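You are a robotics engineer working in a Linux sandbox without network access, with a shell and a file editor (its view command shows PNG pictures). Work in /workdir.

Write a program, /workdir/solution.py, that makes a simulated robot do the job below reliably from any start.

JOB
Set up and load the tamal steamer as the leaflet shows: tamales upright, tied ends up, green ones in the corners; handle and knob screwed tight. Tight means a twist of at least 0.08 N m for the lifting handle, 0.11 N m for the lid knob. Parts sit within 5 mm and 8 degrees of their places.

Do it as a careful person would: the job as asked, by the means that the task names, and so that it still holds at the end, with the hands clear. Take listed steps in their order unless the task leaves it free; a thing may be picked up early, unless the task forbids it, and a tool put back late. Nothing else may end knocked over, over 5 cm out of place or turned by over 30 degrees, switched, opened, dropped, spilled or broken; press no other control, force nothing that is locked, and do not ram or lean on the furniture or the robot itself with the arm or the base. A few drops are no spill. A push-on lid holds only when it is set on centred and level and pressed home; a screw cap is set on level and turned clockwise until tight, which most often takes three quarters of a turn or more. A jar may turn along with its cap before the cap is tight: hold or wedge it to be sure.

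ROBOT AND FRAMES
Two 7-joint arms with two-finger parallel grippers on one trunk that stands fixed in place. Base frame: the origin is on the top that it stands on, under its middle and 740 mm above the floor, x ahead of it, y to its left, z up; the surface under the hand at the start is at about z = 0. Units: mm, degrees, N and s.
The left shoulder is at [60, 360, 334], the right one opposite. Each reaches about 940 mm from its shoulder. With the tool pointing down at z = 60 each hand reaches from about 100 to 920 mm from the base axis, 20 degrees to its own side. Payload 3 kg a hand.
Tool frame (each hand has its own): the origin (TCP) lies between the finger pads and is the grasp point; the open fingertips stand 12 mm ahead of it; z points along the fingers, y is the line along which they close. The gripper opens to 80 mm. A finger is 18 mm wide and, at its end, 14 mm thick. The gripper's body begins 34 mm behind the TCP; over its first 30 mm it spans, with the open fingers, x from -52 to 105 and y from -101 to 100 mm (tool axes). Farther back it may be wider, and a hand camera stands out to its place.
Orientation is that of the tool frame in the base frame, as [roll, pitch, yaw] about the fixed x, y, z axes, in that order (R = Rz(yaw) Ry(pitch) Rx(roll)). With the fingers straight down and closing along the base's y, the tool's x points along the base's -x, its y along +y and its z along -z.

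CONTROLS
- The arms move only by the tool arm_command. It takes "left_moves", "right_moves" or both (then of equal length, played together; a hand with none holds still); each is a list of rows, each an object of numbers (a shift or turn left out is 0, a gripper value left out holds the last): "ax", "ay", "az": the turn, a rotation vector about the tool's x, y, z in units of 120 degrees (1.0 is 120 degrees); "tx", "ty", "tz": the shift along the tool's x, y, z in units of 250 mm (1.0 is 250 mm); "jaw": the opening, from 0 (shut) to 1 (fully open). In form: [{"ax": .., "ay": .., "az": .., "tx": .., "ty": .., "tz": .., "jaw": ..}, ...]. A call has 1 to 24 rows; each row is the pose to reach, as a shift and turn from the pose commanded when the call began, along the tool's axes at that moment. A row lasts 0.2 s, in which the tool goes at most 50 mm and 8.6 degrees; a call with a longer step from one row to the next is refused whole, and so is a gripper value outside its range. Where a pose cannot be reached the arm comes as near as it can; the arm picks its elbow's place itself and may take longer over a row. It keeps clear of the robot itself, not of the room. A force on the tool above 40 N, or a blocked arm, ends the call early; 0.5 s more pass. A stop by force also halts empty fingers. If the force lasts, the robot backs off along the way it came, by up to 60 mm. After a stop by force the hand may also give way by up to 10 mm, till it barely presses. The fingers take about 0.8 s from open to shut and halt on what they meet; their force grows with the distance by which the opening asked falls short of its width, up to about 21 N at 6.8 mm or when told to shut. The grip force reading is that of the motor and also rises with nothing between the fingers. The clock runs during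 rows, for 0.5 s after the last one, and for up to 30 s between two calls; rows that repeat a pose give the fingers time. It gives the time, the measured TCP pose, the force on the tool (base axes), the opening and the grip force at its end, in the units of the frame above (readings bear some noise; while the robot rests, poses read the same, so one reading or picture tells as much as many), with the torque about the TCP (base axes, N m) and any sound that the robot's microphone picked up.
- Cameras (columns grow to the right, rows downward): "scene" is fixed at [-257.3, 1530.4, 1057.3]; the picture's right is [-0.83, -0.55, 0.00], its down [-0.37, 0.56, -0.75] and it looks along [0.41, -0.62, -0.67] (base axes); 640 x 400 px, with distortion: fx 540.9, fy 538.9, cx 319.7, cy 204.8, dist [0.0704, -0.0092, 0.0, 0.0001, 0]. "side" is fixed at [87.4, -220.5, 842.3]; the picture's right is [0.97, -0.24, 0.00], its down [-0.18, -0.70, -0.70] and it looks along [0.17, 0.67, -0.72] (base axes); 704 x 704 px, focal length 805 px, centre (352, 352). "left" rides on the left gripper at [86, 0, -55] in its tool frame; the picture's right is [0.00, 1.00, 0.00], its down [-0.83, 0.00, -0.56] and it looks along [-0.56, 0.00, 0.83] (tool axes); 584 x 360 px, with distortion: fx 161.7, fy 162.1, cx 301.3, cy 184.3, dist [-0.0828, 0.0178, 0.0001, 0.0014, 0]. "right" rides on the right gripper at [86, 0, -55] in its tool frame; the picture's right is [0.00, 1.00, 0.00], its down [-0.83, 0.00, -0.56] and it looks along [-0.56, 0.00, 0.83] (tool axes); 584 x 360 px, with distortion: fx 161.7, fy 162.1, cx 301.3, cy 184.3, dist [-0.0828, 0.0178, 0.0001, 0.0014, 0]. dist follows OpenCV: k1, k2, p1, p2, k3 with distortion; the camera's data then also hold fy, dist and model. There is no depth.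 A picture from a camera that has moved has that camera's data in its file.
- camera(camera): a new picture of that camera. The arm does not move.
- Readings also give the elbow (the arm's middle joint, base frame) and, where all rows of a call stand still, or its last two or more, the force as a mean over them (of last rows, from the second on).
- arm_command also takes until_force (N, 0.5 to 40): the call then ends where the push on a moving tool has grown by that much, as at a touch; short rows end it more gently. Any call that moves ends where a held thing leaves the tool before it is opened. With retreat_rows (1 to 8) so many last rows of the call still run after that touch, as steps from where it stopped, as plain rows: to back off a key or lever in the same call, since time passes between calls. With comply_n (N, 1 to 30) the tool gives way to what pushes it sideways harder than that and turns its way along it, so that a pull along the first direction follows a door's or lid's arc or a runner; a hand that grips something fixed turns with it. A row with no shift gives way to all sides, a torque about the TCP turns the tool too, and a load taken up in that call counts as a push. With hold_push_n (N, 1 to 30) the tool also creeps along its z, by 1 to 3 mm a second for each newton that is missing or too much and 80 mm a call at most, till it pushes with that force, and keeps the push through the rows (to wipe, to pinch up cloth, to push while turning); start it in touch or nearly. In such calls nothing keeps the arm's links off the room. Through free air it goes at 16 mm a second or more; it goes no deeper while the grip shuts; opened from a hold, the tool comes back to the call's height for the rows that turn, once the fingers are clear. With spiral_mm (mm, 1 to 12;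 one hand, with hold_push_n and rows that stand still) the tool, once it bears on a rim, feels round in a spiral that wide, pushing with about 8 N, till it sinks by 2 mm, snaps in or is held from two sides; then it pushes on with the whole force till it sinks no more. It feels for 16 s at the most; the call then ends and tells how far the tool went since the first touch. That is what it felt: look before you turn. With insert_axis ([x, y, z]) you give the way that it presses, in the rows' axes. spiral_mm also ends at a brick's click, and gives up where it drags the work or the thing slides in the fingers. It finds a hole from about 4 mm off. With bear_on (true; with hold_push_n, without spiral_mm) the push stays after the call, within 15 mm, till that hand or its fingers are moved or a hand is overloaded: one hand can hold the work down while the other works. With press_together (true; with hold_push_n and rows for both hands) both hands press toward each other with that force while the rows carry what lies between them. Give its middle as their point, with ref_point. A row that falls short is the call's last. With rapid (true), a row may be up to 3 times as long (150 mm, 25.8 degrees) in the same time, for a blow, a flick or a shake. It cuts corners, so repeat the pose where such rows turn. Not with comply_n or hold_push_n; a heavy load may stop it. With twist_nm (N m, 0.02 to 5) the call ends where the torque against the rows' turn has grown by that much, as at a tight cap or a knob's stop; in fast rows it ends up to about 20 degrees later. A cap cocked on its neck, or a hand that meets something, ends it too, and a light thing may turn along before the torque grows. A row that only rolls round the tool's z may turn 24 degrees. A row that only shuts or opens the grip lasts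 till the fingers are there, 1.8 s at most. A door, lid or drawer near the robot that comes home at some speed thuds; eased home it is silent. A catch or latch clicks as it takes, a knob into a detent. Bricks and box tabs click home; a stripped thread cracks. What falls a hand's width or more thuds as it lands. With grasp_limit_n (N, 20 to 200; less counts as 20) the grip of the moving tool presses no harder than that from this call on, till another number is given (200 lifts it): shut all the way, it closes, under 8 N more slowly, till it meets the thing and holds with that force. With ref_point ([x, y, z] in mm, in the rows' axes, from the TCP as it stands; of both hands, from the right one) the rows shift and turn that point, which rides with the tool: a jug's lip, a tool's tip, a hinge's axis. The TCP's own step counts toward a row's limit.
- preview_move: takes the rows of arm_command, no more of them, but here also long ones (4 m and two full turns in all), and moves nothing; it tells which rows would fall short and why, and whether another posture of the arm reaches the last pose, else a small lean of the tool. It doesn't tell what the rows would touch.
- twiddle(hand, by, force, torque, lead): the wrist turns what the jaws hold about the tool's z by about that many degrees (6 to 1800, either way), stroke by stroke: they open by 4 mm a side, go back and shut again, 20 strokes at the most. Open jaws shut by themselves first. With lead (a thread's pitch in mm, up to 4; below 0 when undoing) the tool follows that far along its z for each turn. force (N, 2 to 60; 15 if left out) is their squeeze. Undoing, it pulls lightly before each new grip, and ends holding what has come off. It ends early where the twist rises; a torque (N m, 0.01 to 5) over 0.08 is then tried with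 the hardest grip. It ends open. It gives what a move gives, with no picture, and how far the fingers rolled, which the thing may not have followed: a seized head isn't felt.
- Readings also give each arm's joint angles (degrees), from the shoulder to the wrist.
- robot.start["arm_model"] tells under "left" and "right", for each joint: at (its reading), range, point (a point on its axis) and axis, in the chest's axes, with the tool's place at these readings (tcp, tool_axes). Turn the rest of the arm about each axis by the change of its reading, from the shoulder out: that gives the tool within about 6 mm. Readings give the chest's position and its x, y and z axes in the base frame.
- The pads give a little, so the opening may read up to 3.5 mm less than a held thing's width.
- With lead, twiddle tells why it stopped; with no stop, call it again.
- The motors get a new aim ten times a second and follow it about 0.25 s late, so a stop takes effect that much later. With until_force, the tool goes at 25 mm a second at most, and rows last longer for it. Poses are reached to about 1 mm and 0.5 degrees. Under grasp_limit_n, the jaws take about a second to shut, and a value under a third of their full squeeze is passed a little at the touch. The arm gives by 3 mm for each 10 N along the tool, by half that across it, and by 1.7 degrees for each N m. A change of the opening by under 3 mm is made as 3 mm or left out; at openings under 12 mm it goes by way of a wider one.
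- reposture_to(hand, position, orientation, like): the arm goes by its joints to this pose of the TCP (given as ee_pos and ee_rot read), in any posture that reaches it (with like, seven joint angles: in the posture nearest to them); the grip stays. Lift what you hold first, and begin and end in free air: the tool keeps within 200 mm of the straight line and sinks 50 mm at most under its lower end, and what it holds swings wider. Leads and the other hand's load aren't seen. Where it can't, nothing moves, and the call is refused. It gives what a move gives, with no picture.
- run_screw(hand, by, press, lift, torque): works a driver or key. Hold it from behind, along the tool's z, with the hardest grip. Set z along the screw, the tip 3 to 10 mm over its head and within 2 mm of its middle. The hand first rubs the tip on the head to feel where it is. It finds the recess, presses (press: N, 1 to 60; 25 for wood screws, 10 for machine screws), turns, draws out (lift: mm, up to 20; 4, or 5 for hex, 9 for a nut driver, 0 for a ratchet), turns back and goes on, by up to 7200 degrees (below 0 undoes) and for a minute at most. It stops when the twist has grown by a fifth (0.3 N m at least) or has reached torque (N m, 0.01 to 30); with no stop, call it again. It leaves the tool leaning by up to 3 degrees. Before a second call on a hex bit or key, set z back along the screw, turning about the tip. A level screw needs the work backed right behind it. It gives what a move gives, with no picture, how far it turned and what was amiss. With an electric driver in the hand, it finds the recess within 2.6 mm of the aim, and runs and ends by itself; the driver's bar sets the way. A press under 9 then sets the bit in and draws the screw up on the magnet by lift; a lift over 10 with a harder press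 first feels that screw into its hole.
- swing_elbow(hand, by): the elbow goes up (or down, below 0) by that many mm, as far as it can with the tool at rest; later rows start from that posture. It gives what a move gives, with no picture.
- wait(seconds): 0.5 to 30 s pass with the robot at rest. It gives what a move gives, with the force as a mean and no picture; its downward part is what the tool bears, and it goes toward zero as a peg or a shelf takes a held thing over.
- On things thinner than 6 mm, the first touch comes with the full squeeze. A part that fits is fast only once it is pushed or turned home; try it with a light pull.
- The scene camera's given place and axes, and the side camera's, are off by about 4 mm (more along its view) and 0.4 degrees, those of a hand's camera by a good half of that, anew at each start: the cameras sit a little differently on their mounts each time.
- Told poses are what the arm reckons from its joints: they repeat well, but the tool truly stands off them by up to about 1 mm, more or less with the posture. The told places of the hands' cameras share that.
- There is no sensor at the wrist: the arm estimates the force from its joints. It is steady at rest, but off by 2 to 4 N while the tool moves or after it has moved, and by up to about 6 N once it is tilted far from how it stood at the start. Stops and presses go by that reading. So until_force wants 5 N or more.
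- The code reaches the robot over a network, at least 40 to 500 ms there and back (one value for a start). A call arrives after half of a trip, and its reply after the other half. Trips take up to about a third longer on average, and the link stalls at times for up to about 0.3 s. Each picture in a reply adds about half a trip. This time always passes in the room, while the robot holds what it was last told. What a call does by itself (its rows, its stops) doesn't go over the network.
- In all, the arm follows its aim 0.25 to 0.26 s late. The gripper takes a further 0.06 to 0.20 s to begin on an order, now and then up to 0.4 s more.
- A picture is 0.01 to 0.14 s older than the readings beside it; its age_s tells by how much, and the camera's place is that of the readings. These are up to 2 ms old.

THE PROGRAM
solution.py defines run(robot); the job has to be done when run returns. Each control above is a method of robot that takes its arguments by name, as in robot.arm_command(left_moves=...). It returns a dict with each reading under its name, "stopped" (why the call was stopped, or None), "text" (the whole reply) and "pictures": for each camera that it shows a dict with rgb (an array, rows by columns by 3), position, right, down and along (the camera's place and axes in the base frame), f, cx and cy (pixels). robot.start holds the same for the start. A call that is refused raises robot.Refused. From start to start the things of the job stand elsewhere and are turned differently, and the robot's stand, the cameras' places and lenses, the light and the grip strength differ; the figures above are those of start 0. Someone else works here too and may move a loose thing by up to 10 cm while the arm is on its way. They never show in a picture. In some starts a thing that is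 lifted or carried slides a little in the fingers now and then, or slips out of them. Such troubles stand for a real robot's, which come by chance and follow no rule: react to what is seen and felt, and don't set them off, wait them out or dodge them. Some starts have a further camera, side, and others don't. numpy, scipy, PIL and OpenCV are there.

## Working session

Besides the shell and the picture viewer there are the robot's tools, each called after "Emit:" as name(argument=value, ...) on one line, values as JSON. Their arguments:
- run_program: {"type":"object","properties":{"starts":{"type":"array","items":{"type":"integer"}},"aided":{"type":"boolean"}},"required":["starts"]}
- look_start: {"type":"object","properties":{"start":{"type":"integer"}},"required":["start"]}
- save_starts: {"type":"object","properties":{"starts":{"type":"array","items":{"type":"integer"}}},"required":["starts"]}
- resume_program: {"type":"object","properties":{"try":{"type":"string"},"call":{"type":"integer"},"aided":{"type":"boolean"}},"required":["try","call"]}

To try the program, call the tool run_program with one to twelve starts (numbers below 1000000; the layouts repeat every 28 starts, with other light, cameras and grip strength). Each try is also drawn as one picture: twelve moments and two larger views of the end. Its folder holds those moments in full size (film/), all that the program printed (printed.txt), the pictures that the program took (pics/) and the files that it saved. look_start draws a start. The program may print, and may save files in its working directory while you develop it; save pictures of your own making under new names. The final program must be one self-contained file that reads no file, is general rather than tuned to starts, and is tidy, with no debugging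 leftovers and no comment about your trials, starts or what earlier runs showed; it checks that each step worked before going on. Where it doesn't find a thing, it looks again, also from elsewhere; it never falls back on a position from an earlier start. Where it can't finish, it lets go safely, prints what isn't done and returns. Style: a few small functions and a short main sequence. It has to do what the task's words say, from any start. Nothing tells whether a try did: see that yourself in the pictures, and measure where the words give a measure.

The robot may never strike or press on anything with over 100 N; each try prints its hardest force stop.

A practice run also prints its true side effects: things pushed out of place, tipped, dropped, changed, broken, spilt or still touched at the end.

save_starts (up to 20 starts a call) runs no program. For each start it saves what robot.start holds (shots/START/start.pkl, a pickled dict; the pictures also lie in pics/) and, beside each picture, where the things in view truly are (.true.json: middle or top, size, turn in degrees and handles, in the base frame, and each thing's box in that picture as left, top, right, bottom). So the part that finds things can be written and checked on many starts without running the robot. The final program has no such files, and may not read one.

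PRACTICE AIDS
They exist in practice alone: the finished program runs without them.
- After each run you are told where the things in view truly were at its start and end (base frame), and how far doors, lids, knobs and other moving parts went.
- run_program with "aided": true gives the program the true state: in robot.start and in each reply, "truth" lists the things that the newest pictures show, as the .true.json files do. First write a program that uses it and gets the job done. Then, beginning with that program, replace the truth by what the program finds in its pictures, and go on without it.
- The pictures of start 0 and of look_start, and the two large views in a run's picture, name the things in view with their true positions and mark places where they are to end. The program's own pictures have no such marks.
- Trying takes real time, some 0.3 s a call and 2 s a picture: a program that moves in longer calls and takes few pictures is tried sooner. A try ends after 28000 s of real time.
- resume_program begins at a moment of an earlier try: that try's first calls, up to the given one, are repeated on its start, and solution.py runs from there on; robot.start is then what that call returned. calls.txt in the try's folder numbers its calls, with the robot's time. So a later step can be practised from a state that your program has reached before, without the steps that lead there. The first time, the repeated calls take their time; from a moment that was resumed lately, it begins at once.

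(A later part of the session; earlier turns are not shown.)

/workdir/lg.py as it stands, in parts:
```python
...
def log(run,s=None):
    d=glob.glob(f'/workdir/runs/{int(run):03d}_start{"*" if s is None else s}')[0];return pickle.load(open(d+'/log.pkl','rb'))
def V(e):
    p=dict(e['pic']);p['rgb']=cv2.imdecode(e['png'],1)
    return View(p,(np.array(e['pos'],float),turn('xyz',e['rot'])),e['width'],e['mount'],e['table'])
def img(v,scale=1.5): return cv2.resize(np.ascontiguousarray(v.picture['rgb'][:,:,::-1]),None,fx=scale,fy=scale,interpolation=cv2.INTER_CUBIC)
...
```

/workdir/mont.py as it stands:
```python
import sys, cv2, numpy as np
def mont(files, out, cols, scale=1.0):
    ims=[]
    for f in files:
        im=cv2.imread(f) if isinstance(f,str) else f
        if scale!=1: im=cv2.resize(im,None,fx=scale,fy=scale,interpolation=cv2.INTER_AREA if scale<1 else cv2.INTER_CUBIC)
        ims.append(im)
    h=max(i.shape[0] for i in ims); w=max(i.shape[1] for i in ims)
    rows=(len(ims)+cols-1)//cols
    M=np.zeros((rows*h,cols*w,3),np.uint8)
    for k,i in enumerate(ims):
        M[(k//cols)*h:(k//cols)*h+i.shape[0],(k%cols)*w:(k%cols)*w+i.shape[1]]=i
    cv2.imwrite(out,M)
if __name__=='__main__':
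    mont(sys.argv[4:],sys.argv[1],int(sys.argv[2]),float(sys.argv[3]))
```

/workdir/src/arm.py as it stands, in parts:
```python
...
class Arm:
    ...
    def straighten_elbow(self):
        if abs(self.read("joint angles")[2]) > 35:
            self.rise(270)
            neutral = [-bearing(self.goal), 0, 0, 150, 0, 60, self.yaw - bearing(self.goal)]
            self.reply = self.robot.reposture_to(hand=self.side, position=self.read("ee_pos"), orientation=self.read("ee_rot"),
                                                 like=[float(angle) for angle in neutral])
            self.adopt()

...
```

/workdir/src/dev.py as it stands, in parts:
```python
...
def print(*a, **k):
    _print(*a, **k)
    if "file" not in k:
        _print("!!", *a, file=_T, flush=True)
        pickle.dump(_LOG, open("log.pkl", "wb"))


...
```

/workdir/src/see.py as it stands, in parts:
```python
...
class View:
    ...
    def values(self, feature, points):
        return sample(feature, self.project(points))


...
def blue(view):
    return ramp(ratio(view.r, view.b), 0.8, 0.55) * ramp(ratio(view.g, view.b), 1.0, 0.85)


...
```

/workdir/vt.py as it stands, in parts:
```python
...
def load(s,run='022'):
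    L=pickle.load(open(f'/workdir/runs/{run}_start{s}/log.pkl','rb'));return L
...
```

Emit:
run_program(starts=[40,41,42,43,44,45,46,47], aided=true)

```text
start 40: the program ran to its end; ended at 101 s after 56 calls; force stops 0; side effects: none; picture: runs/039_start40/film.png
truly, at the start (base frame, mm): tamal steamer pot middle [363.0, 572.0, 49.0], turned -90.0 degrees; steaming rack middle [182.0, 940.0, 25.0], turned -95.0 degrees; silver divider middle [340.0, 734.0, 33.0], turned 0.0 degrees; red divider middle [340.0, 802.0, 33.0], turned 0.0 degrees; silver divider middle [340.0, 700.0, 33.0], turned 0.0 degrees; red divider middle [340.0, 768.0, 33.0], turned 0.0 degrees; banana-leaf tamal middle [422.0, 347.0, 28.0], turned -109.0 degrees; banana-leaf tamal middle [404.0, 284.0, 28.0], turned -104.0 degrees; banana-leaf tamal middle [384.0, 215.0, 28.0], turned -107.0 degrees; banana-leaf tamal middle [365.0, 151.0, 28.0], turned -102.0 degrees; corn-husk tamal middle [294.0, 390.0, 28.0], turned -103.0 degrees; corn-husk tamal middle [273.0, 318.0, 28.0], turned -108.0 degrees; corn-husk tamal middle [254.0, 254.0, 28.0], turned -105.0 degrees; corn-husk tamal middle [234.0, 182.0, 28.0], turned -110.0 degrees; domed steamer lid middle [578.0, 899.0, 34.0], turned -120.0 degrees; lifting handle middle [195.0, 780.0, 39.0], turned -90.0 degrees
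truly, at the end (base frame, mm): tamal steamer pot middle [363.0, 572.0, 49.0], turned -90.0 degrees; steaming rack middle [182.0, 940.0, 25.0], turned -95.0 degrees; silver divider middle [340.0, 734.0, 33.0], turned 0.0 degrees; red divider middle [340.0, 802.0, 33.0], turned 0.0 degrees; silver divider middle [340.0, 700.0, 33.0], turned 0.0 degrees; red divider middle [340.0, 768.0, 33.0], turned 0.0 degrees; banana-leaf tamal middle [422.0, 347.0, 28.0], turned -109.0 degrees; banana-leaf tamal middle [404.0, 285.0, 28.0], turned -104.0 degrees; banana-leaf tamal middle [384.0, 216.0, 28.0], turned -108.0 degrees; banana-leaf tamal middle [365.0, 151.0, 28.0], turned -101.0 degrees; corn-husk tamal middle [294.0, 390.0, 28.0], turned -103.0 degrees; corn-husk tamal middle [273.0, 318.0, 28.0], turned -108.0 degrees; corn-husk tamal middle [254.0, 254.0, 28.0], turned -105.0 degrees; corn-husk tamal middle [234.0, 182.0, 28.0], turned -110.0 degrees; domed steamer lid middle [578.0, 899.0, 34.0], turned -120.0 degrees; lifting handle middle [195.0, 780.0, 39.0], turned -90.0 degrees

start 41: the program ran to its end; ended at 84 s after 56 calls; force stops 0; side effects: none; picture: runs/039_start41/film.png
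truly, at the start (base frame, mm): tamal steamer pot middle [299.0, 569.0, 49.0], turned -91.0 degrees; steaming rack middle [129.0, 919.0, 25.0], turned -81.0 degrees; silver divider middle [340.0, 734.0, 33.0], turned 0.0 degrees; red divider middle [340.0, 802.0, 33.0], turned 0.0 degrees; silver divider middle [340.0, 700.0, 33.0], turned 0.0 degrees; red divider middle [340.0, 768.0, 33.0], turned 0.0 degrees; banana-leaf tamal middle [367.0, 365.0, 28.0], turned -102.0 degrees; banana-leaf tamal middle [357.0, 300.0, 28.0], turned -97.0 degrees; banana-leaf tamal middle [346.0, 228.0, 28.0], turned -100.0 degrees; banana-leaf tamal middle [336.0, 163.0, 28.0], turned -95.0 degrees; corn-husk tamal middle [235.0, 391.0, 28.0], turned -96.0 degrees; corn-husk tamal middle [223.0, 317.0, 28.0], turned -101.0 degrees; corn-husk tamal middle [213.0, 251.0, 28.0], turned -98.0 degrees; corn-husk tamal middle [201.0, 177.0, 28.0], turned -103.0 degrees; domed steamer lid middle [561.0, 933.0, 34.0], turned -64.0 degrees; lifting handle middle [195.0, 780.0, 39.0], turned -90.0 degrees
truly, at the end (base frame, mm): tamal steamer pot middle [299.0, 569.0, 49.0], turned -91.0 degrees; steaming rack middle [129.0, 919.0, 25.0], turned -81.0 degrees; silver divider middle [340.0, 734.0, 33.0], turned 0.0 degrees; red divider middle [340.0, 802.0, 33.0], turned 0.0 degrees; silver divider middle [340.0, 700.0, 33.0], turned 0.0 degrees; red divider middle [340.0, 768.0, 33.0], turned 0.0 degrees; banana-leaf tamal middle [367.0, 365.0, 28.0], turned -102.0 degrees; banana-leaf tamal middle [357.0, 301.0, 28.0], turned -97.0 degrees; banana-leaf tamal middle [345.0, 228.0, 28.0], turned -99.0 degrees; banana-leaf tamal middle [335.0, 163.0, 28.0], turned -95.0 degrees;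 corn-husk tamal middle [235.0, 391.0, 28.0], turned -96.0 degrees; corn-husk tamal middle [223.0, 317.0, 28.0], turned -101.0 degrees; corn-husk tamal middle [213.0, 251.0, 28.0], turned -98.0 degrees; corn-husk tamal middle [201.0, 177.0, 28.0], turned -103.0 degrees; domed steamer lid middle [561.0, 933.0, 34.0], turned -64.0 degrees; lifting handle middle [195.0, 780.0, 39.0], turned -90.0 degrees

start 42: the program ran to its end; ended at 94 s after 56 calls; force stops 0; side effects: none; picture: runs/039_start42/film.png
truly, at the start (base frame, mm): tamal steamer pot middle [307.0, 540.0, 49.0], turned -89.0 degrees; steaming rack middle [187.0, 937.0, 25.0], turned -74.0 degrees; silver divider middle [340.0, 734.0, 33.0], turned 0.0 degrees; red divider middle [340.0, 802.0, 33.0], turned 0.0 degrees; silver divider middle [340.0, 700.0, 33.0], turned 0.0 degrees; red divider middle [340.0, 768.0, 33.0], turned 0.0 degrees; banana-leaf tamal middle [394.0, 359.0, 28.0], turned -93.0 degrees; banana-leaf tamal middle [395.0, 293.0, 28.0], turned -88.0 degrees; banana-leaf tamal middle [395.0, 221.0, 28.0], turned -91.0 degrees; banana-leaf tamal middle [396.0, 155.0, 28.0], turned -86.0 degrees; corn-husk tamal middle [259.0, 363.0, 28.0], turned -87.0 degrees; corn-husk tamal middle [260.0, 289.0, 28.0], turned -92.0 degrees; corn-husk tamal middle [260.0, 221.0, 28.0], turned -89.0 degrees; corn-husk tamal middle [261.0, 147.0, 28.0], turned -94.0 degrees; domed steamer lid middle [476.0, 940.0, 34.0], turned -92.0 degrees; lifting handle middle [195.0, 780.0, 39.0], turned -90.0 degrees
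truly, at the end (base frame, mm): tamal steamer pot middle [307.0, 540.0, 49.0], turned -89.0 degrees; steaming rack middle [187.0, 937.0, 25.0], turned -74.0 degrees; silver divider middle [340.0, 734.0, 33.0], turned 0.0 degrees; red divider middle [340.0, 802.0, 33.0], turned 0.0 degrees; silver divider middle [340.0, 700.0, 33.0], turned 0.0 degrees; red divider middle [340.0, 768.0, 33.0], turned 0.0 degrees; banana-leaf tamal middle [394.0, 359.0, 28.0], turned -93.0 degrees; banana-leaf tamal middle [395.0, 294.0, 28.0], turned -88.0 degrees; banana-leaf tamal middle [395.0, 221.0, 28.0], turned -90.0 degrees; banana-leaf tamal middle [396.0, 154.0, 28.0], turned -85.0 degrees; corn-husk tamal middle [259.0, 363.0, 28.0], turned -87.0 degrees; corn-husk tamal middle [260.0, 289.0, 28.0], turned -92.0 degrees; corn-husk tamal middle [260.0, 221.0, 28.0], turned -89.0 degrees; corn-husk tamal middle [261.0, 147.0, 28.0], turned -94.0 degrees; domed steamer lid middle [476.0, 940.0, 34.0], turned -92.0 degrees; lifting handle middle [195.0, 780.0, 39.0], turned -90.0 degrees

start 43: the program ran to its end; ended at 82 s after 56 calls; force stops 0; side effects: none; picture: runs/039_start43/film.png
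truly, at the start (base frame, mm): tamal steamer pot middle [352.0, 545.0, 49.0], turned -96.0 degrees; steaming rack middle [122.0, 912.0, 25.0], turned -63.0 degrees; silver divider middle [340.0, 734.0, 33.0], turned 0.0 degrees; red divider middle [340.0, 802.0, 33.0], turned 0.0 degrees; silver divider middle [340.0, 700.0, 33.0], turned 0.0 degrees; red divider middle [340.0, 768.0, 33.0], turned 0.0 degrees; banana-leaf tamal middle [354.0, 353.0, 28.0], turned -101.0 degrees; banana-leaf tamal middle [345.0, 288.0, 28.0], turned -96.0 degrees; banana-leaf tamal middle [335.0, 216.0, 28.0], turned -99.0 degrees; banana-leaf tamal middle [326.0, 151.0, 28.0], turned -94.0 degrees; corn-husk tamal middle [221.0, 376.0, 28.0], turned -95.0 degrees; corn-husk tamal middle [211.0, 303.0, 28.0], turned -100.0 degrees; corn-husk tamal middle [201.0, 236.0, 28.0], turned -97.0 degrees; corn-husk tamal middle [191.0, 162.0, 28.0], turned -102.0 degrees; domed steamer lid middle [454.0, 950.0, 34.0], turned -83.0 degrees; lifting handle middle [195.0, 780.0, 39.0], turned -90.0 degrees
truly, at the end (base frame, mm): tamal steamer pot middle [352.0, 545.0, 49.0], turned -96.0 degrees; steaming rack middle [122.0, 912.0, 25.0], turned -63.0 degrees; silver divider middle [340.0, 734.0, 33.0], turned 0.0 degrees; red divider middle [340.0, 802.0, 33.0], turned 0.0 degrees; silver divider middle [340.0, 700.0, 33.0], turned 0.0 degrees; red divider middle [340.0, 768.0, 33.0], turned 0.0 degrees; banana-leaf tamal middle [354.0, 353.0, 28.0], turned -101.0 degrees; banana-leaf tamal middle [345.0, 288.0, 28.0], turned -96.0 degrees; banana-leaf tamal middle [335.0, 216.0, 28.0], turned -99.0 degrees; banana-leaf tamal middle [326.0, 152.0, 28.0], turned -96.0 degrees; corn-husk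 tamal middle [221.0, 376.0, 28.0], turned -95.0 degrees; corn-husk tamal middle [211.0, 303.0, 28.0], turned -100.0 degrees; corn-husk tamal middle [201.0, 236.0, 28.0], turned -97.0 degrees; corn-husk tamal middle [191.0, 162.0, 28.0], turned -102.0 degrees; domed steamer lid middle [454.0, 950.0, 34.0], turned -83.0 degrees; lifting handle middle [195.0, 780.0, 39.0], turned -90.0 degrees

start 44: the program ran to its end; ended at 85 s after 56 calls; force stops 0; side effects: none; picture: runs/039_start44/film.png
truly, at the start (base frame, mm): tamal steamer pot middle [341.0, 548.0, 49.0], turned -85.0 degrees; steaming rack middle [208.0, 956.0, 25.0], turned -89.0 degrees; silver divider middle [340.0, 734.0, 33.0], turned 0.0 degrees; red divider middle [340.0, 802.0, 33.0], turned 0.0 degrees; silver divider middle [340.0, 700.0, 33.0], turned 0.0 degrees; red divider middle [340.0, 768.0, 33.0], turned 0.0 degrees; banana-leaf tamal middle [354.0, 368.0, 28.0], turned -81.0 degrees; banana-leaf tamal middle [368.0, 304.0, 28.0], turned -76.0 degrees; banana-leaf tamal middle [384.0, 233.0, 28.0], turned -79.0 degrees; banana-leaf tamal middle [397.0, 169.0, 28.0], turned -74.0 degrees; corn-husk tamal middle [221.0, 345.0, 28.0], turned -75.0 degrees; corn-husk tamal middle [237.0, 272.0, 28.0], turned -80.0 degrees; corn-husk tamal middle [251.0, 206.0, 28.0], turned -77.0 degrees; corn-husk tamal middle [267.0, 134.0, 28.0], turned -82.0 degrees; domed steamer lid middle [493.0, 956.0, 34.0], turned -108.0 degrees; lifting handle middle [195.0, 780.0, 39.0], turned -90.0 degrees
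truly, at the end (base frame, mm): tamal steamer pot middle [341.0, 548.0, 49.0], turned -85.0 degrees; steaming rack middle [208.0, 956.0, 25.0], turned -89.0 degrees; silver divider middle [340.0, 734.0, 33.0], turned 0.0 degrees; red divider middle [340.0, 802.0, 33.0], turned 0.0 degrees; silver divider middle [340.0, 700.0, 33.0], turned 0.0 degrees; red divider middle [340.0, 768.0, 33.0], turned 0.0 degrees; banana-leaf tamal middle [354.0, 368.0, 28.0], turned -81.0 degrees; banana-leaf tamal middle [368.0, 306.0, 28.0], turned -78.0 degrees; banana-leaf tamal middle [383.0, 233.0, 28.0], turned -80.0 degrees; banana-leaf tamal middle [396.0, 170.0, 28.0], turned -75.0 degrees; corn-husk tamal middle [221.0, 345.0, 28.0], turned -75.0 degrees; corn-husk tamal middle [237.0, 272.0, 28.0], turned -80.0 degrees; corn-husk tamal middle [251.0, 206.0, 28.0], turned -77.0 degrees; corn-husk tamal middle [267.0, 134.0, 28.0], turned -82.0 degrees; domed steamer lid middle [493.0, 956.0, 34.0], turned -108.0 degrees; lifting handle middle [195.0, 780.0, 39.0], turned -90.0 degrees

start 45: the program ran to its end; ended at 91 s after 56 calls; force stops 0; side effects: none; picture: runs/039_start45/film.png
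truly, at the start (base frame, mm): tamal steamer pot middle [338.0, 531.0, 49.0], turned -94.0 degrees; steaming rack middle [228.0, 933.0, 25.0], turned -108.0 degrees; silver divider middle [340.0, 734.0, 33.0], turned 0.0 degrees; red divider middle [340.0, 802.0, 33.0], turned 0.0 degrees; silver divider middle [340.0, 700.0, 33.0], turned 0.0 degrees; red divider middle [340.0, 768.0, 33.0], turned 0.0 degrees; banana-leaf tamal middle [406.0, 342.0, 28.0], turned -98.0 degrees; banana-leaf tamal middle [401.0, 277.0, 28.0], turned -93.0 degrees; banana-leaf tamal middle [394.0, 204.0, 28.0], turned -96.0 degrees; banana-leaf tamal middle [389.0, 139.0, 28.0], turned -91.0 degrees; corn-husk tamal middle [272.0, 359.0, 28.0], turned -92.0 degrees; corn-husk tamal middle [266.0, 285.0, 28.0], turned -97.0 degrees; corn-husk tamal middle [260.0, 218.0, 28.0], turned -94.0 degrees; corn-husk tamal middle [254.0, 144.0, 28.0], turned -99.0 degrees; domed steamer lid middle [473.0, 950.0, 34.0], turned -80.0 degrees; lifting handle middle [195.0, 780.0, 39.0], turned -90.0 degrees
truly, at the end (base frame, mm): tamal steamer pot middle [338.0, 531.0, 49.0], turned -94.0 degrees; steaming rack middle [228.0, 933.0, 25.0], turned -108.0 degrees; silver divider middle [340.0, 734.0, 33.0], turned 0.0 degrees; red divider middle [340.0, 802.0, 33.0], turned 0.0 degrees; silver divider middle [340.0, 700.0, 33.0], turned 0.0 degrees; red divider middle [340.0, 768.0, 33.0], turned 0.0 degrees; banana-leaf tamal middle [406.0, 342.0, 28.0], turned -98.0 degrees; banana-leaf tamal middle [400.0, 276.0, 28.0], turned -91.0 degrees; banana-leaf tamal middle [394.0, 204.0, 28.0], turned -95.0 degrees; banana-leaf tamal middle [388.0, 140.0, 28.0], turned -91.0 degrees; corn-husk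 tamal middle [272.0, 359.0, 28.0], turned -92.0 degrees; corn-husk tamal middle [266.0, 285.0, 28.0], turned -97.0 degrees; corn-husk tamal middle [260.0, 218.0, 28.0], turned -94.0 degrees; corn-husk tamal middle [254.0, 144.0, 28.0], turned -99.0 degrees; domed steamer lid middle [473.0, 950.0, 34.0], turned -80.0 degrees; lifting handle middle [195.0, 780.0, 39.0], turned -90.0 degrees

start 46: the program ran to its end; ended at 95 s after 56 calls; force stops 0; side effects: none; picture: runs/039_start46/film.png
truly, at the start (base frame, mm): tamal steamer pot middle [306.0, 556.0, 49.0], turned -82.0 degrees; steaming rack middle [208.0, 915.0, 25.0], turned -101.0 degrees; silver divider middle [340.0, 734.0, 33.0], turned 0.0 degrees; red divider middle [340.0, 802.0, 33.0], turned 0.0 degrees; silver divider middle [340.0, 700.0, 33.0], turned 0.0 degrees; red divider middle [340.0, 768.0, 33.0], turned 0.0 degrees; banana-leaf tamal middle [385.0, 368.0, 28.0], turned -97.0 degrees; banana-leaf tamal middle [380.0, 302.0, 28.0], turned -92.0 degrees; banana-leaf tamal middle [375.0, 230.0, 28.0], turned -95.0 degrees; banana-leaf tamal middle [370.0, 164.0, 28.0], turned -90.0 degrees; corn-husk tamal middle [251.0, 382.0, 28.0], turned -91.0 degrees; corn-husk tamal middle [245.0, 308.0, 28.0], turned -96.0 degrees; corn-husk tamal middle [241.0, 241.0, 28.0], turned -93.0 degrees; corn-husk tamal middle [235.0, 167.0, 28.0], turned -98.0 degrees; domed steamer lid middle [471.0, 937.0, 34.0], turned -94.0 degrees; lifting handle middle [195.0, 780.0, 39.0], turned -90.0 degrees
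truly, at the end (base frame, mm): tamal steamer pot middle [306.0, 556.0, 49.0], turned -82.0 degrees; steaming rack middle [208.0, 915.0, 25.0], turned -101.0 degrees; silver divider middle [340.0, 734.0, 33.0], turned 0.0 degrees; red divider middle [340.0, 802.0, 33.0], turned 0.0 degrees; silver divider middle [340.0, 700.0, 33.0], turned 0.0 degrees; red divider middle [340.0, 768.0, 33.0], turned 0.0 degrees; banana-leaf tamal middle [385.0, 368.0, 28.0], turned -97.0 degrees; banana-leaf tamal middle [380.0, 303.0, 28.0], turned -94.0 degrees; banana-leaf tamal middle [375.0, 229.0, 28.0], turned -95.0 degrees; banana-leaf tamal middle [370.0, 164.0, 28.0], turned -91.0 degrees; corn-husk tamal middle [251.0, 382.0, 28.0], turned -91.0 degrees; corn-husk tamal middle [245.0, 308.0, 28.0], turned -96.0 degrees; corn-husk tamal middle [241.0, 241.0, 28.0], turned -93.0 degrees; corn-husk tamal middle [235.0, 167.0, 28.0], turned -98.0 degrees; domed steamer lid middle [471.0, 937.0, 34.0], turned -94.0 degrees; lifting handle middle [195.0, 780.0, 39.0], turned -90.0 degrees

start 47: the program ran to its end; ended at 90 s after 56 calls; force stops 0; side effects: none; picture: runs/039_start47/film.png
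truly, at the start (base frame, mm): tamal steamer pot middle [298.0, 583.0, 49.0], turned -85.0 degrees; steaming rack middle [266.0, 979.0, 25.0], turned -94.0 degrees; silver divider middle [340.0, 784.0, 33.0], turned 0.0 degrees; red divider middle [340.0, 852.0, 33.0], turned 0.0 degrees; silver divider middle [340.0, 750.0, 33.0], turned 0.0 degrees; red divider middle [340.0, 818.0, 33.0], turned 0.0 degrees; banana-leaf tamal middle [400.0, 381.0, 28.0], turned -97.0 degrees; banana-leaf tamal middle [396.0, 315.0, 28.0], turned -92.0 degrees; banana-leaf tamal middle [391.0, 243.0, 28.0], turned -95.0 degrees; banana-leaf tamal middle [387.0, 177.0, 28.0], turned -90.0 degrees; corn-husk tamal middle [266.0, 394.0, 28.0], turned -91.0 degrees; corn-husk tamal middle [261.0, 320.0, 28.0], turned -96.0 degrees; corn-husk tamal middle [257.0, 253.0, 28.0], turned -93.0 degrees; corn-husk tamal middle [252.0, 179.0, 28.0], turned -98.0 degrees; domed steamer lid middle [478.0, 1006.0, 34.0], turned -101.0 degrees; lifting handle middle [195.0, 830.0, 39.0], turned -90.0 degrees
truly, at the end (base frame, mm): tamal steamer pot middle [298.0, 583.0, 49.0], turned -85.0 degrees; steaming rack middle [266.0, 979.0, 25.0], turned -94.0 degrees; silver divider middle [340.0, 784.0, 33.0], turned 0.0 degrees; red divider middle [340.0, 852.0, 33.0], turned 0.0 degrees; silver divider middle [340.0, 750.0, 33.0], turned 0.0 degrees; red divider middle [340.0, 818.0, 33.0], turned 0.0 degrees; banana-leaf tamal middle [400.0, 381.0, 28.0], turned -97.0 degrees; banana-leaf tamal middle [395.0, 316.0, 28.0], turned -94.0 degrees; banana-leaf tamal middle [391.0, 244.0, 28.0], turned -96.0 degrees; banana-leaf tamal middle [387.0, 177.0, 28.0], turned -89.0 degrees; corn-husk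 tamal middle [265.0, 394.0, 28.0], turned -91.0 degrees; corn-husk tamal middle [261.0, 320.0, 28.0], turned -96.0 degrees; corn-husk tamal middle [257.0, 253.0, 28.0], turned -93.0 degrees; corn-husk tamal middle [252.0, 179.0, 28.0], turned -98.0 degrees; domed steamer lid middle [478.0, 1006.0, 34.0], turned -101.0 degrees; lifting handle middle [195.0, 830.0, 39.0], turned -90.0 degrees
```

```bash
cd /workdir; tail -n 5 runs/039_start*/out.txt
```

```text
==> runs/039_start40/out.txt <==
strength 41 ask 17.7
20.0/12>20.0/12 20.0/15>20.0/15 20.0/14>20.0/15 20.0/16>20.0/15
20.0/16>20.0/15 20.0/12>20.0/11 20.0/12>20.0/11 20.0/12>20.0/11
20.0/11>20.0/12 20.0/14>19.6/13 20.0/12>20.0/11 20.0/11>20.0/11

==> runs/039_start41/out.txt <==
strength 27 ask 17.4
20.1/10>20.1/10 20.1/10>20.1/10 19.8/12>19.8/12 20.1/10>20.1/10
20.1/10>20.1/10 20.1/9>20.1/9 20.1/10>20.1/10 20.1/9>20.1/10
20.1/10>20.1/10 19.8/12>19.8/12 20.1/10>20.1/10 20.1/10>20.1/10

==> runs/039_start42/out.txt <==
strength 23 ask 16.9
19.8/11>19.8/11 19.6/13>19.6/12 19.8/12>19.8/11 19.6/13>19.6/13
19.8/12>19.8/12 19.8/14>20.0/12 19.8/13>20.0/12 19.8/13>19.8/12
19.6/11>19.6/11 19.6/11>19.6/11 19.6/11>19.6/11 19.6/11>19.6/11

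==> runs/039_start43/out.txt <==
strength 25 ask 17.1
20.5/9>20.5/10 20.1/10>20.1/10 20.1/10>20.1/10 20.1/10>20.1/10
20.1/10>20.1/10 20.5/10>20.5/10 20.5/10>20.5/10 20.5/10>20.5/11
20.1/10>20.1/10 20.1/9>20.1/9 20.1/10>20.1/10 20.1/10>20.1/10

==> runs/039_start44/out.txt <==
strength 25 ask 17.2
20.0/16>20.0/17 20.0/16>20.0/15 20.0/15>20.0/15 19.8/14>19.8/14
20.0/15>19.5/14 19.8/14>19.5/14 19.8/13>19.5/13 19.5/13>19.5/14
20.2/16>20.2/16 20.2/14>20.2/15 20.2/16>20.2/16 20.2/16>20.2/16

==> runs/039_start45/out.txt <==
strength 30 ask 17.6
20.2/14>19.9/14 20.0/14>19.8/14 20.3/12>20.2/12 20.3/13>20.3/14
20.0/14>19.9/14 20.0/11>20.0/11 19.9/12>19.9/12 19.9/12>19.9/12
20.2/16>20.2/15 20.2/13>20.2/12 20.2/15>20.2/15 20.2/14>20.2/15

==> runs/039_start46/out.txt <==
strength 44 ask 17.7
19.5/19>19.5/18 19.8/16>19.8/16 19.8/15>19.8/16 19.8/16>19.8/17
19.8/15>19.8/15 19.8/15>19.8/15 19.8/15>19.8/15 19.8/15>19.8/15
19.8/20>19.8/20 19.8/21>19.8/20 19.5/15>19.5/15 19.8/16>19.5/16

==> runs/039_start47/out.txt <==
strength 30 ask 17.6
20.5/9>20.5/10 20.3/11>20.3/12 20.3/11>20.3/10 20.5/9>20.5/9
20.0/11>20.0/11 20.3/11>20.3/11 20.3/11>20.3/11 20.3/11>20.3/11
20.3/11>20.3/11 20.3/11>20.3/10 20.3/11>20.3/11 20.3/11>20.3/11
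```

```bash
cd /workdir && python3 - <<'EOF'
from lg import *
L=log(29,0);M=log(29,6)
mont([img(V(L[59]),1.3),img(V(L[60]),1.3),img(V(M[64]),1.3),img(V(M[68]),1.3)],'v/a.png',2)
for e in (L[59],M[64]):
    for t in e['truth']:
        if 'corn' in t['name']: print({k:t[k] for k in t if k not in('name','box')})
    print()
EOF
```

```text
{'centre': [243.0, 369.0, 28.0], 'size': [36.0, 29.0, 98.0], 'yaw': -87.0, 'tilt': 90, 'foot_top_z': [14.0, 43.0]}
{'centre': [244.0, 295.0, 28.0], 'size': [36.0, 29.0, 98.0], 'yaw': -92.0, 'tilt': 90, 'foot_top_z': [14.0, 43.0]}
{'centre': [244.0, 228.0, 28.0], 'size': [36.0, 29.0, 98.0], 'yaw': -89.0, 'tilt': 90, 'foot_top_z': [14.0, 43.0]}
{'centre': [430.0, 178.0, 32.0], 'size': [36.0, 29.0, 98.0], 'yaw': -7.0, 'tilt': 90, 'foot_top_z': [14.0, 50.0]}

{'centre': [288.0, 391.0, 28.0], 'size': [36.0, 29.0, 98.0], 'yaw': -109.0, 'tilt': 90, 'foot_top_z': [14.0, 43.0]}
{'centre': [356.0, 635.0, 73.0], 'size': [36.0, 29.0, 98.0], 'yaw': 1.0, 'tilt': 0, 'foot_top_z': [24.0, 122.0]}
{'centre': [307.0, 585.0, 73.0], 'size': [36.0, 29.0, 98.0], 'yaw': -90.0, 'tilt': 0, 'foot_top_z': [24.0, 122.0]}
{'centre': [595.0, 215.0, 14.0], 'size': [36.0, 29.0, 98.0], 'yaw': 138.0, 'tilt': 90, 'foot_top_z': [0.0, 29.0]}
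```

View /workdir/v/a.png

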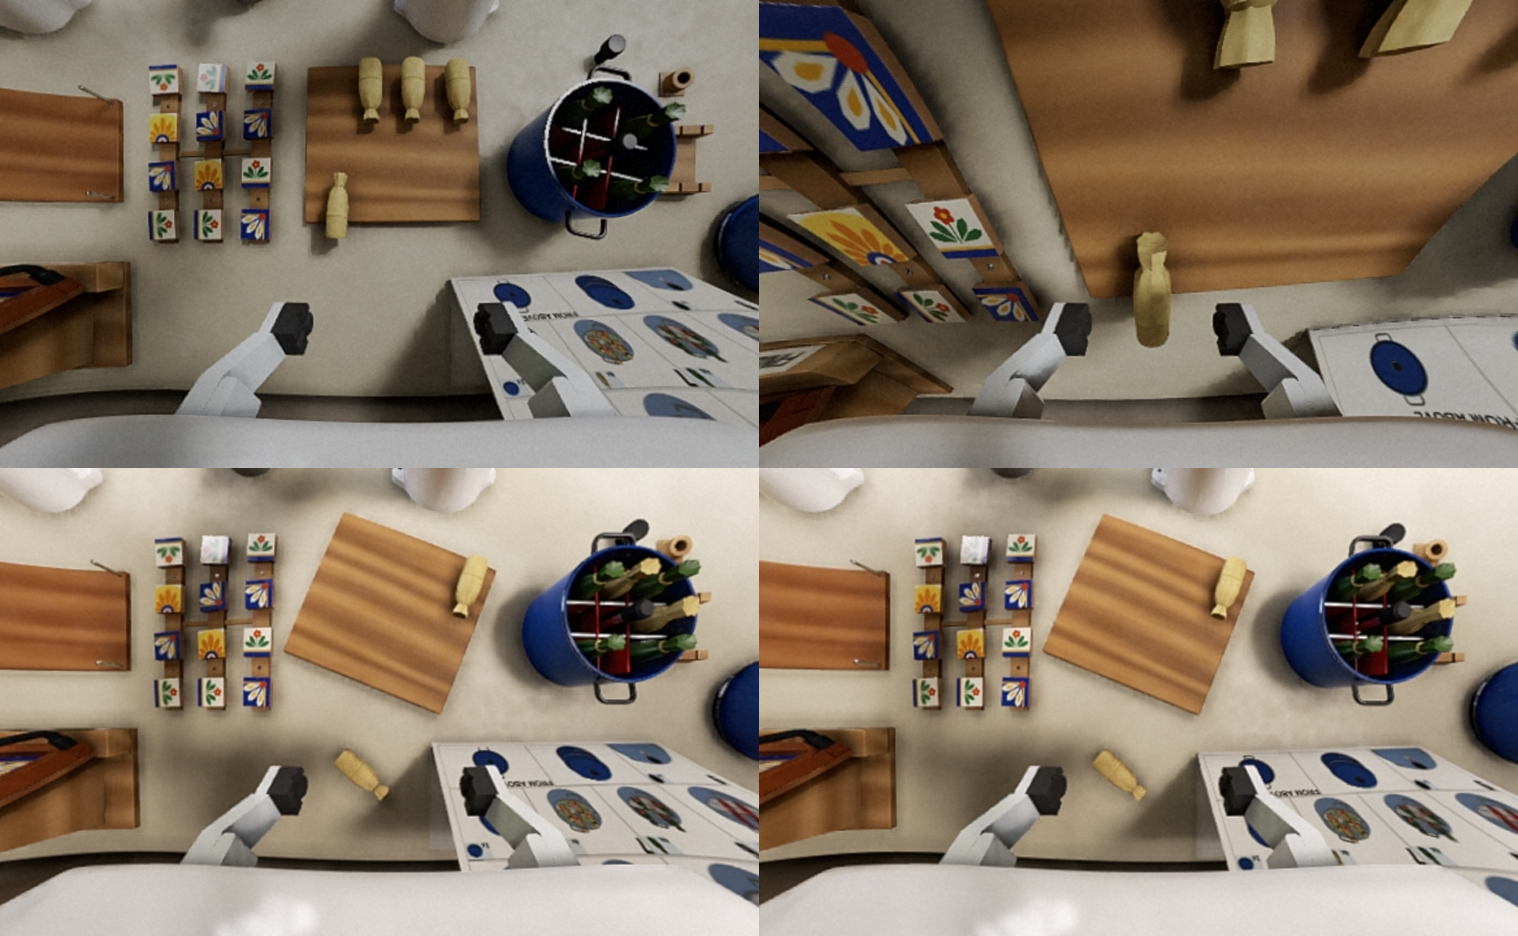

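```bash
cd /workdir && cat lf.py | head -40; cat lay.py | head -30; ls shots | tr '\n' ' '; ls shots/6 shots/6/pics
```

```text
from geo import *
from scipy.optimize import minimize
d='runs/003_start0/pics/'
P=[loadpic(d+f'{n:03d}_left.png') for n in (3,5,8,10,13,15)]
def pl(x):
    x0,t,yw=x
    ex=np.array([np.sin(yw),-np.cos(yw),0]);n=np.array([np.cos(yw),np.sin(yw),0]);up=n*np.sin(t)+np.array([0,0,np.cos(t)])
    return np.array([x0,580,130]),ex,-up
def cost(x):
    o,ex,ey=pl(x);c=0
    for a,b in((3,4),(4,5),(0,1),(1,2),(1,4)):
        A=plane(P[a],o+ey*(30 if a>2 else -20),ex,ey,300,80,1.0).mean(2);B=plane(P[b],o+ey*(30 if a>2 else -20),ex,ey,300,80,1.0).mean(2)
        A=cv2.GaussianBlur(A,(0,0),1)-cv2.GaussianBlur(A,(0,0),8);B=cv2.GaussianBlur(B,(0,0),1)-cv2.GaussianBlur(B,(0,0),8)
        c-=np.corrcoef(A.ravel(),B.ravel())[0,1]
    return c
best=min(((cost((x,np.radians(t),0)),x,t) for x in range(590,640,3) for t in (25,30,35,40)))
r=minimize(cost,[best[1],np.radians(best[2]),0],method='Nelder-Mead',options=dict(initial_simplex=np.array([best[1],np.radians(best[2]),0])+np.r_[np.zeros((1,3)),np.diag([2,.03,.02])]))
print(best,r.x,np.degrees(r.x[1:]),r.fun)
o,ex,ey=pl(r.x);print(o,ex,ey)
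save('v/a.png',plane(P[4],o,ex,ey,480,340,0.5))
import json,glob,numpy as np
def layout(s):
    L={}
    for f in glob.glob(f'/workdir/shots/{s}/pics/*.true.json'):
        d=json.load(open(f));d=d if isinstance(d,list) else d.get('things',d)
        for t in d: L[(t['name'],tuple(t['centre']))]=t
    return list(L.values())
def named(L,n): return sorted([t for t in L if n in t['name']],key=lambda t:t['centre'][1])
0 1 10 11 12 13 14 15 16 17 18 19 2 20 21 22 23 24 25 26 27 28 29 3 30 31 32 33 34 35 36 37 38 39 4 5 6 7 8 9 shots/6:
pics
start.pkl

shots/6/pics:
000_left.json
000_left.png
000_left.true.json
000_right.json
000_right.png
000_right.true.json
000_scene.json
000_scene.png
000_scene.true.json
000_side.json
000_side.png
000_side.true.json
```

```bash
cd /workdir && python3 - <<'EOF'
import pickle,numpy as np,cv2
from mont import mont
from lay import *
ims=[]
for s in range(28):
    st=pickle.load(open(f'shots/{s}/start.pkl','rb'));p=st['pictures']['left']
    R=np.array([p['right'],p['down'],p['along']]);X,Y=np.meshgrid(np.arange(150,800,2.5),np.arange(-50,600,2.5),indexing='ij')
    P=np.stack([X,Y,0*X],-1).reshape(-1,3)-p['position'];q=P@R.T
    K=np.array([[p['f'],0,p['cx']],[0,p['fy'],p['cy']],[0,0,1.]])
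    px=cv2.projectPoints(q,np.zeros(3),np.zeros(3),K,np.array(p['dist'],float))[0].reshape(*X.shape,2).astype(np.float32)
    im=cv2.remap(np.ascontiguousarray(p['rgb'][:,:,::-1]),px,None,cv2.INTER_LINEAR)
    for y in (70,320): cv2.line(im,(int((y+50)/2.5),0),(int((y+50)/2.5),260),(0,0,255),1)
    for x in (500,700): cv2.line(im,(0,int((x-150)/2.5)),(260,int((x-150)/2.5)),(0,0,255),1)
    cv2.putText(im,str(s),(2,250),0,.6,(0,255,255),2)
    ims.append(im)
mont(ims,'v/a.png',7)
EOF
```

```text
(no output)
```

View /workdir/v/a.png

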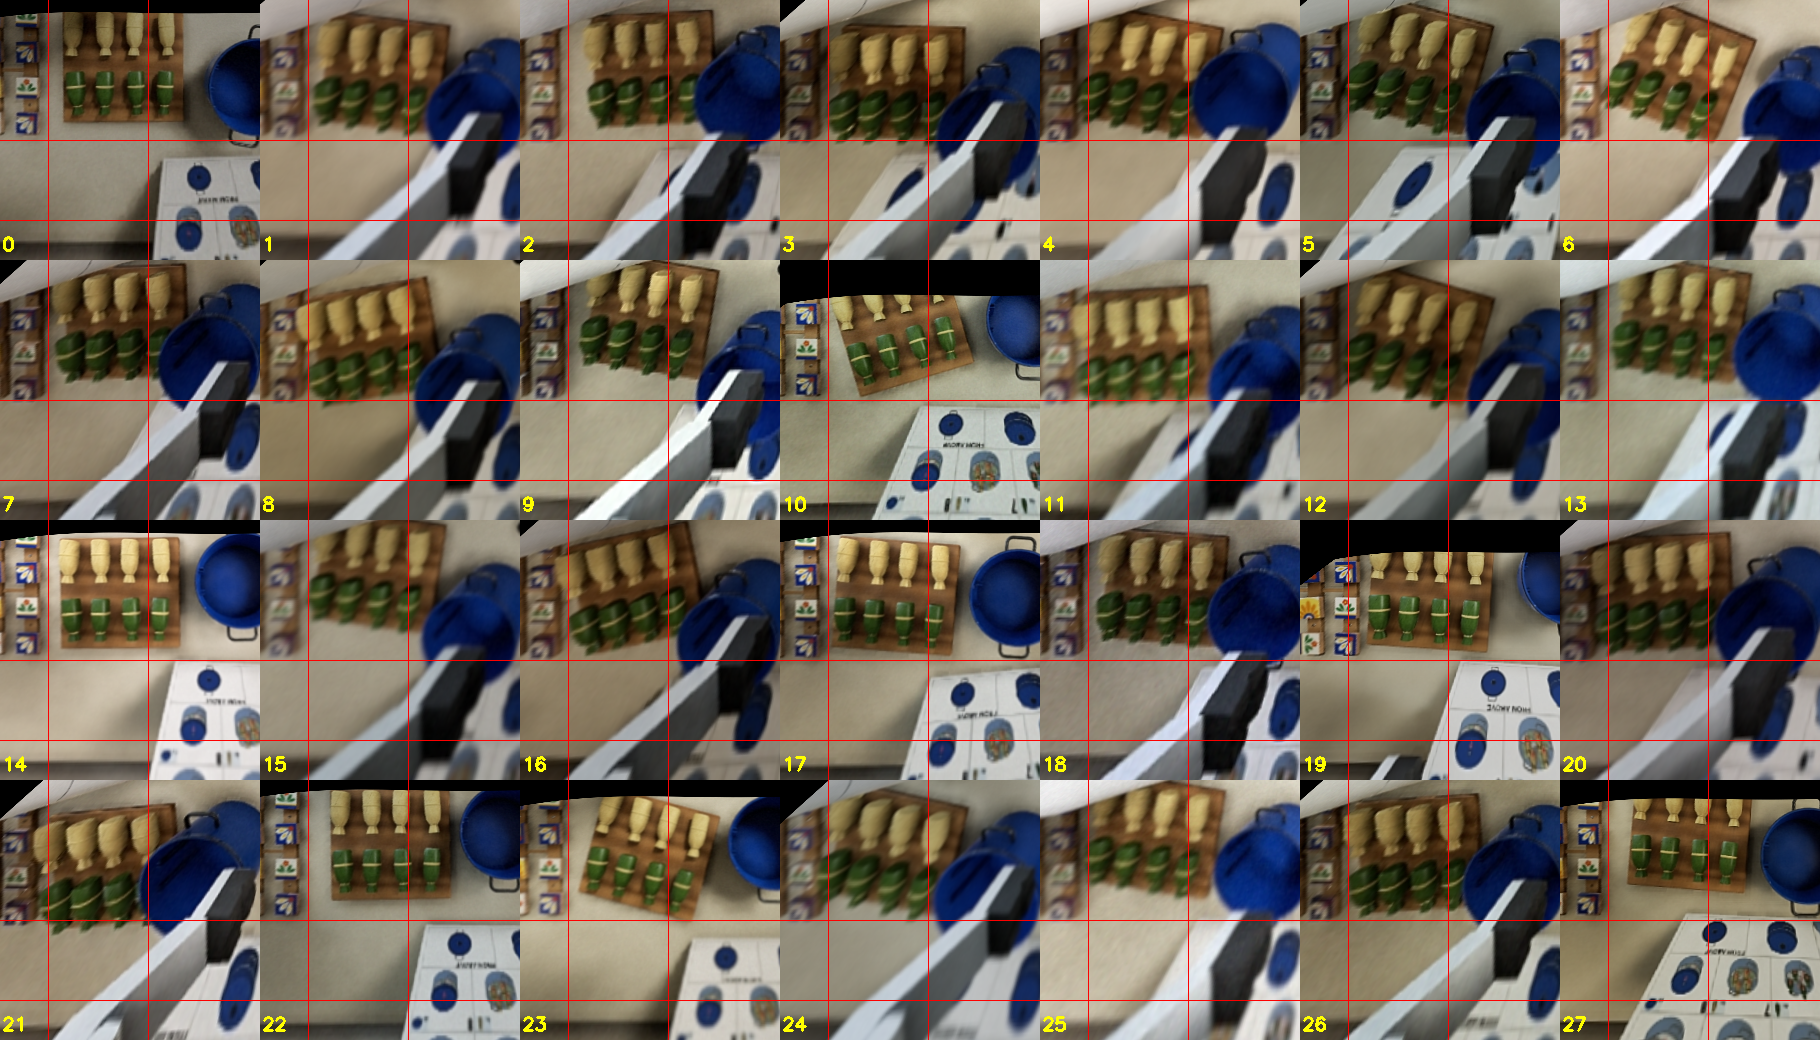

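```bash
cd /workdir && python3 - <<'EOF'
from lg import *
L=log(29,0)
# leaflet seen from several looks, rectified on its sloped plane
ims=[]
for k in (29,37,52):
    v=V(L[k]);ys=np.arange(300,800,1.0);zs=np.arange(260,-20,-0.857)
    P=np.stack(np.broadcast_arrays(554+0.6*zs[:,None],ys[None,::-1],zs[:,None]),-1)
    im=np.dstack([v.values(np.float32(np.asarray(v.picture['rgb'])[:,:,c]),P) for c in (2,1,0)]).astype(np.uint8)
    b=v.values(blue(v)*v.free,P)
    for z in (0,50,100,150,200): cv2.line(im,(0,int((260-z)/.857)),(12,int((260-z)/.857)),(0,0,255),1)
    for y in (350,400,450): cv2.line(im,(799-y,310),(799-y,326),(0,0,255),1)
    ims+= [np.vstack([im,np.uint8(np.dstack([b]*3)*255)])]
mont(ims,'v/a.png',3)
EOF
```

```text
(no output)
```

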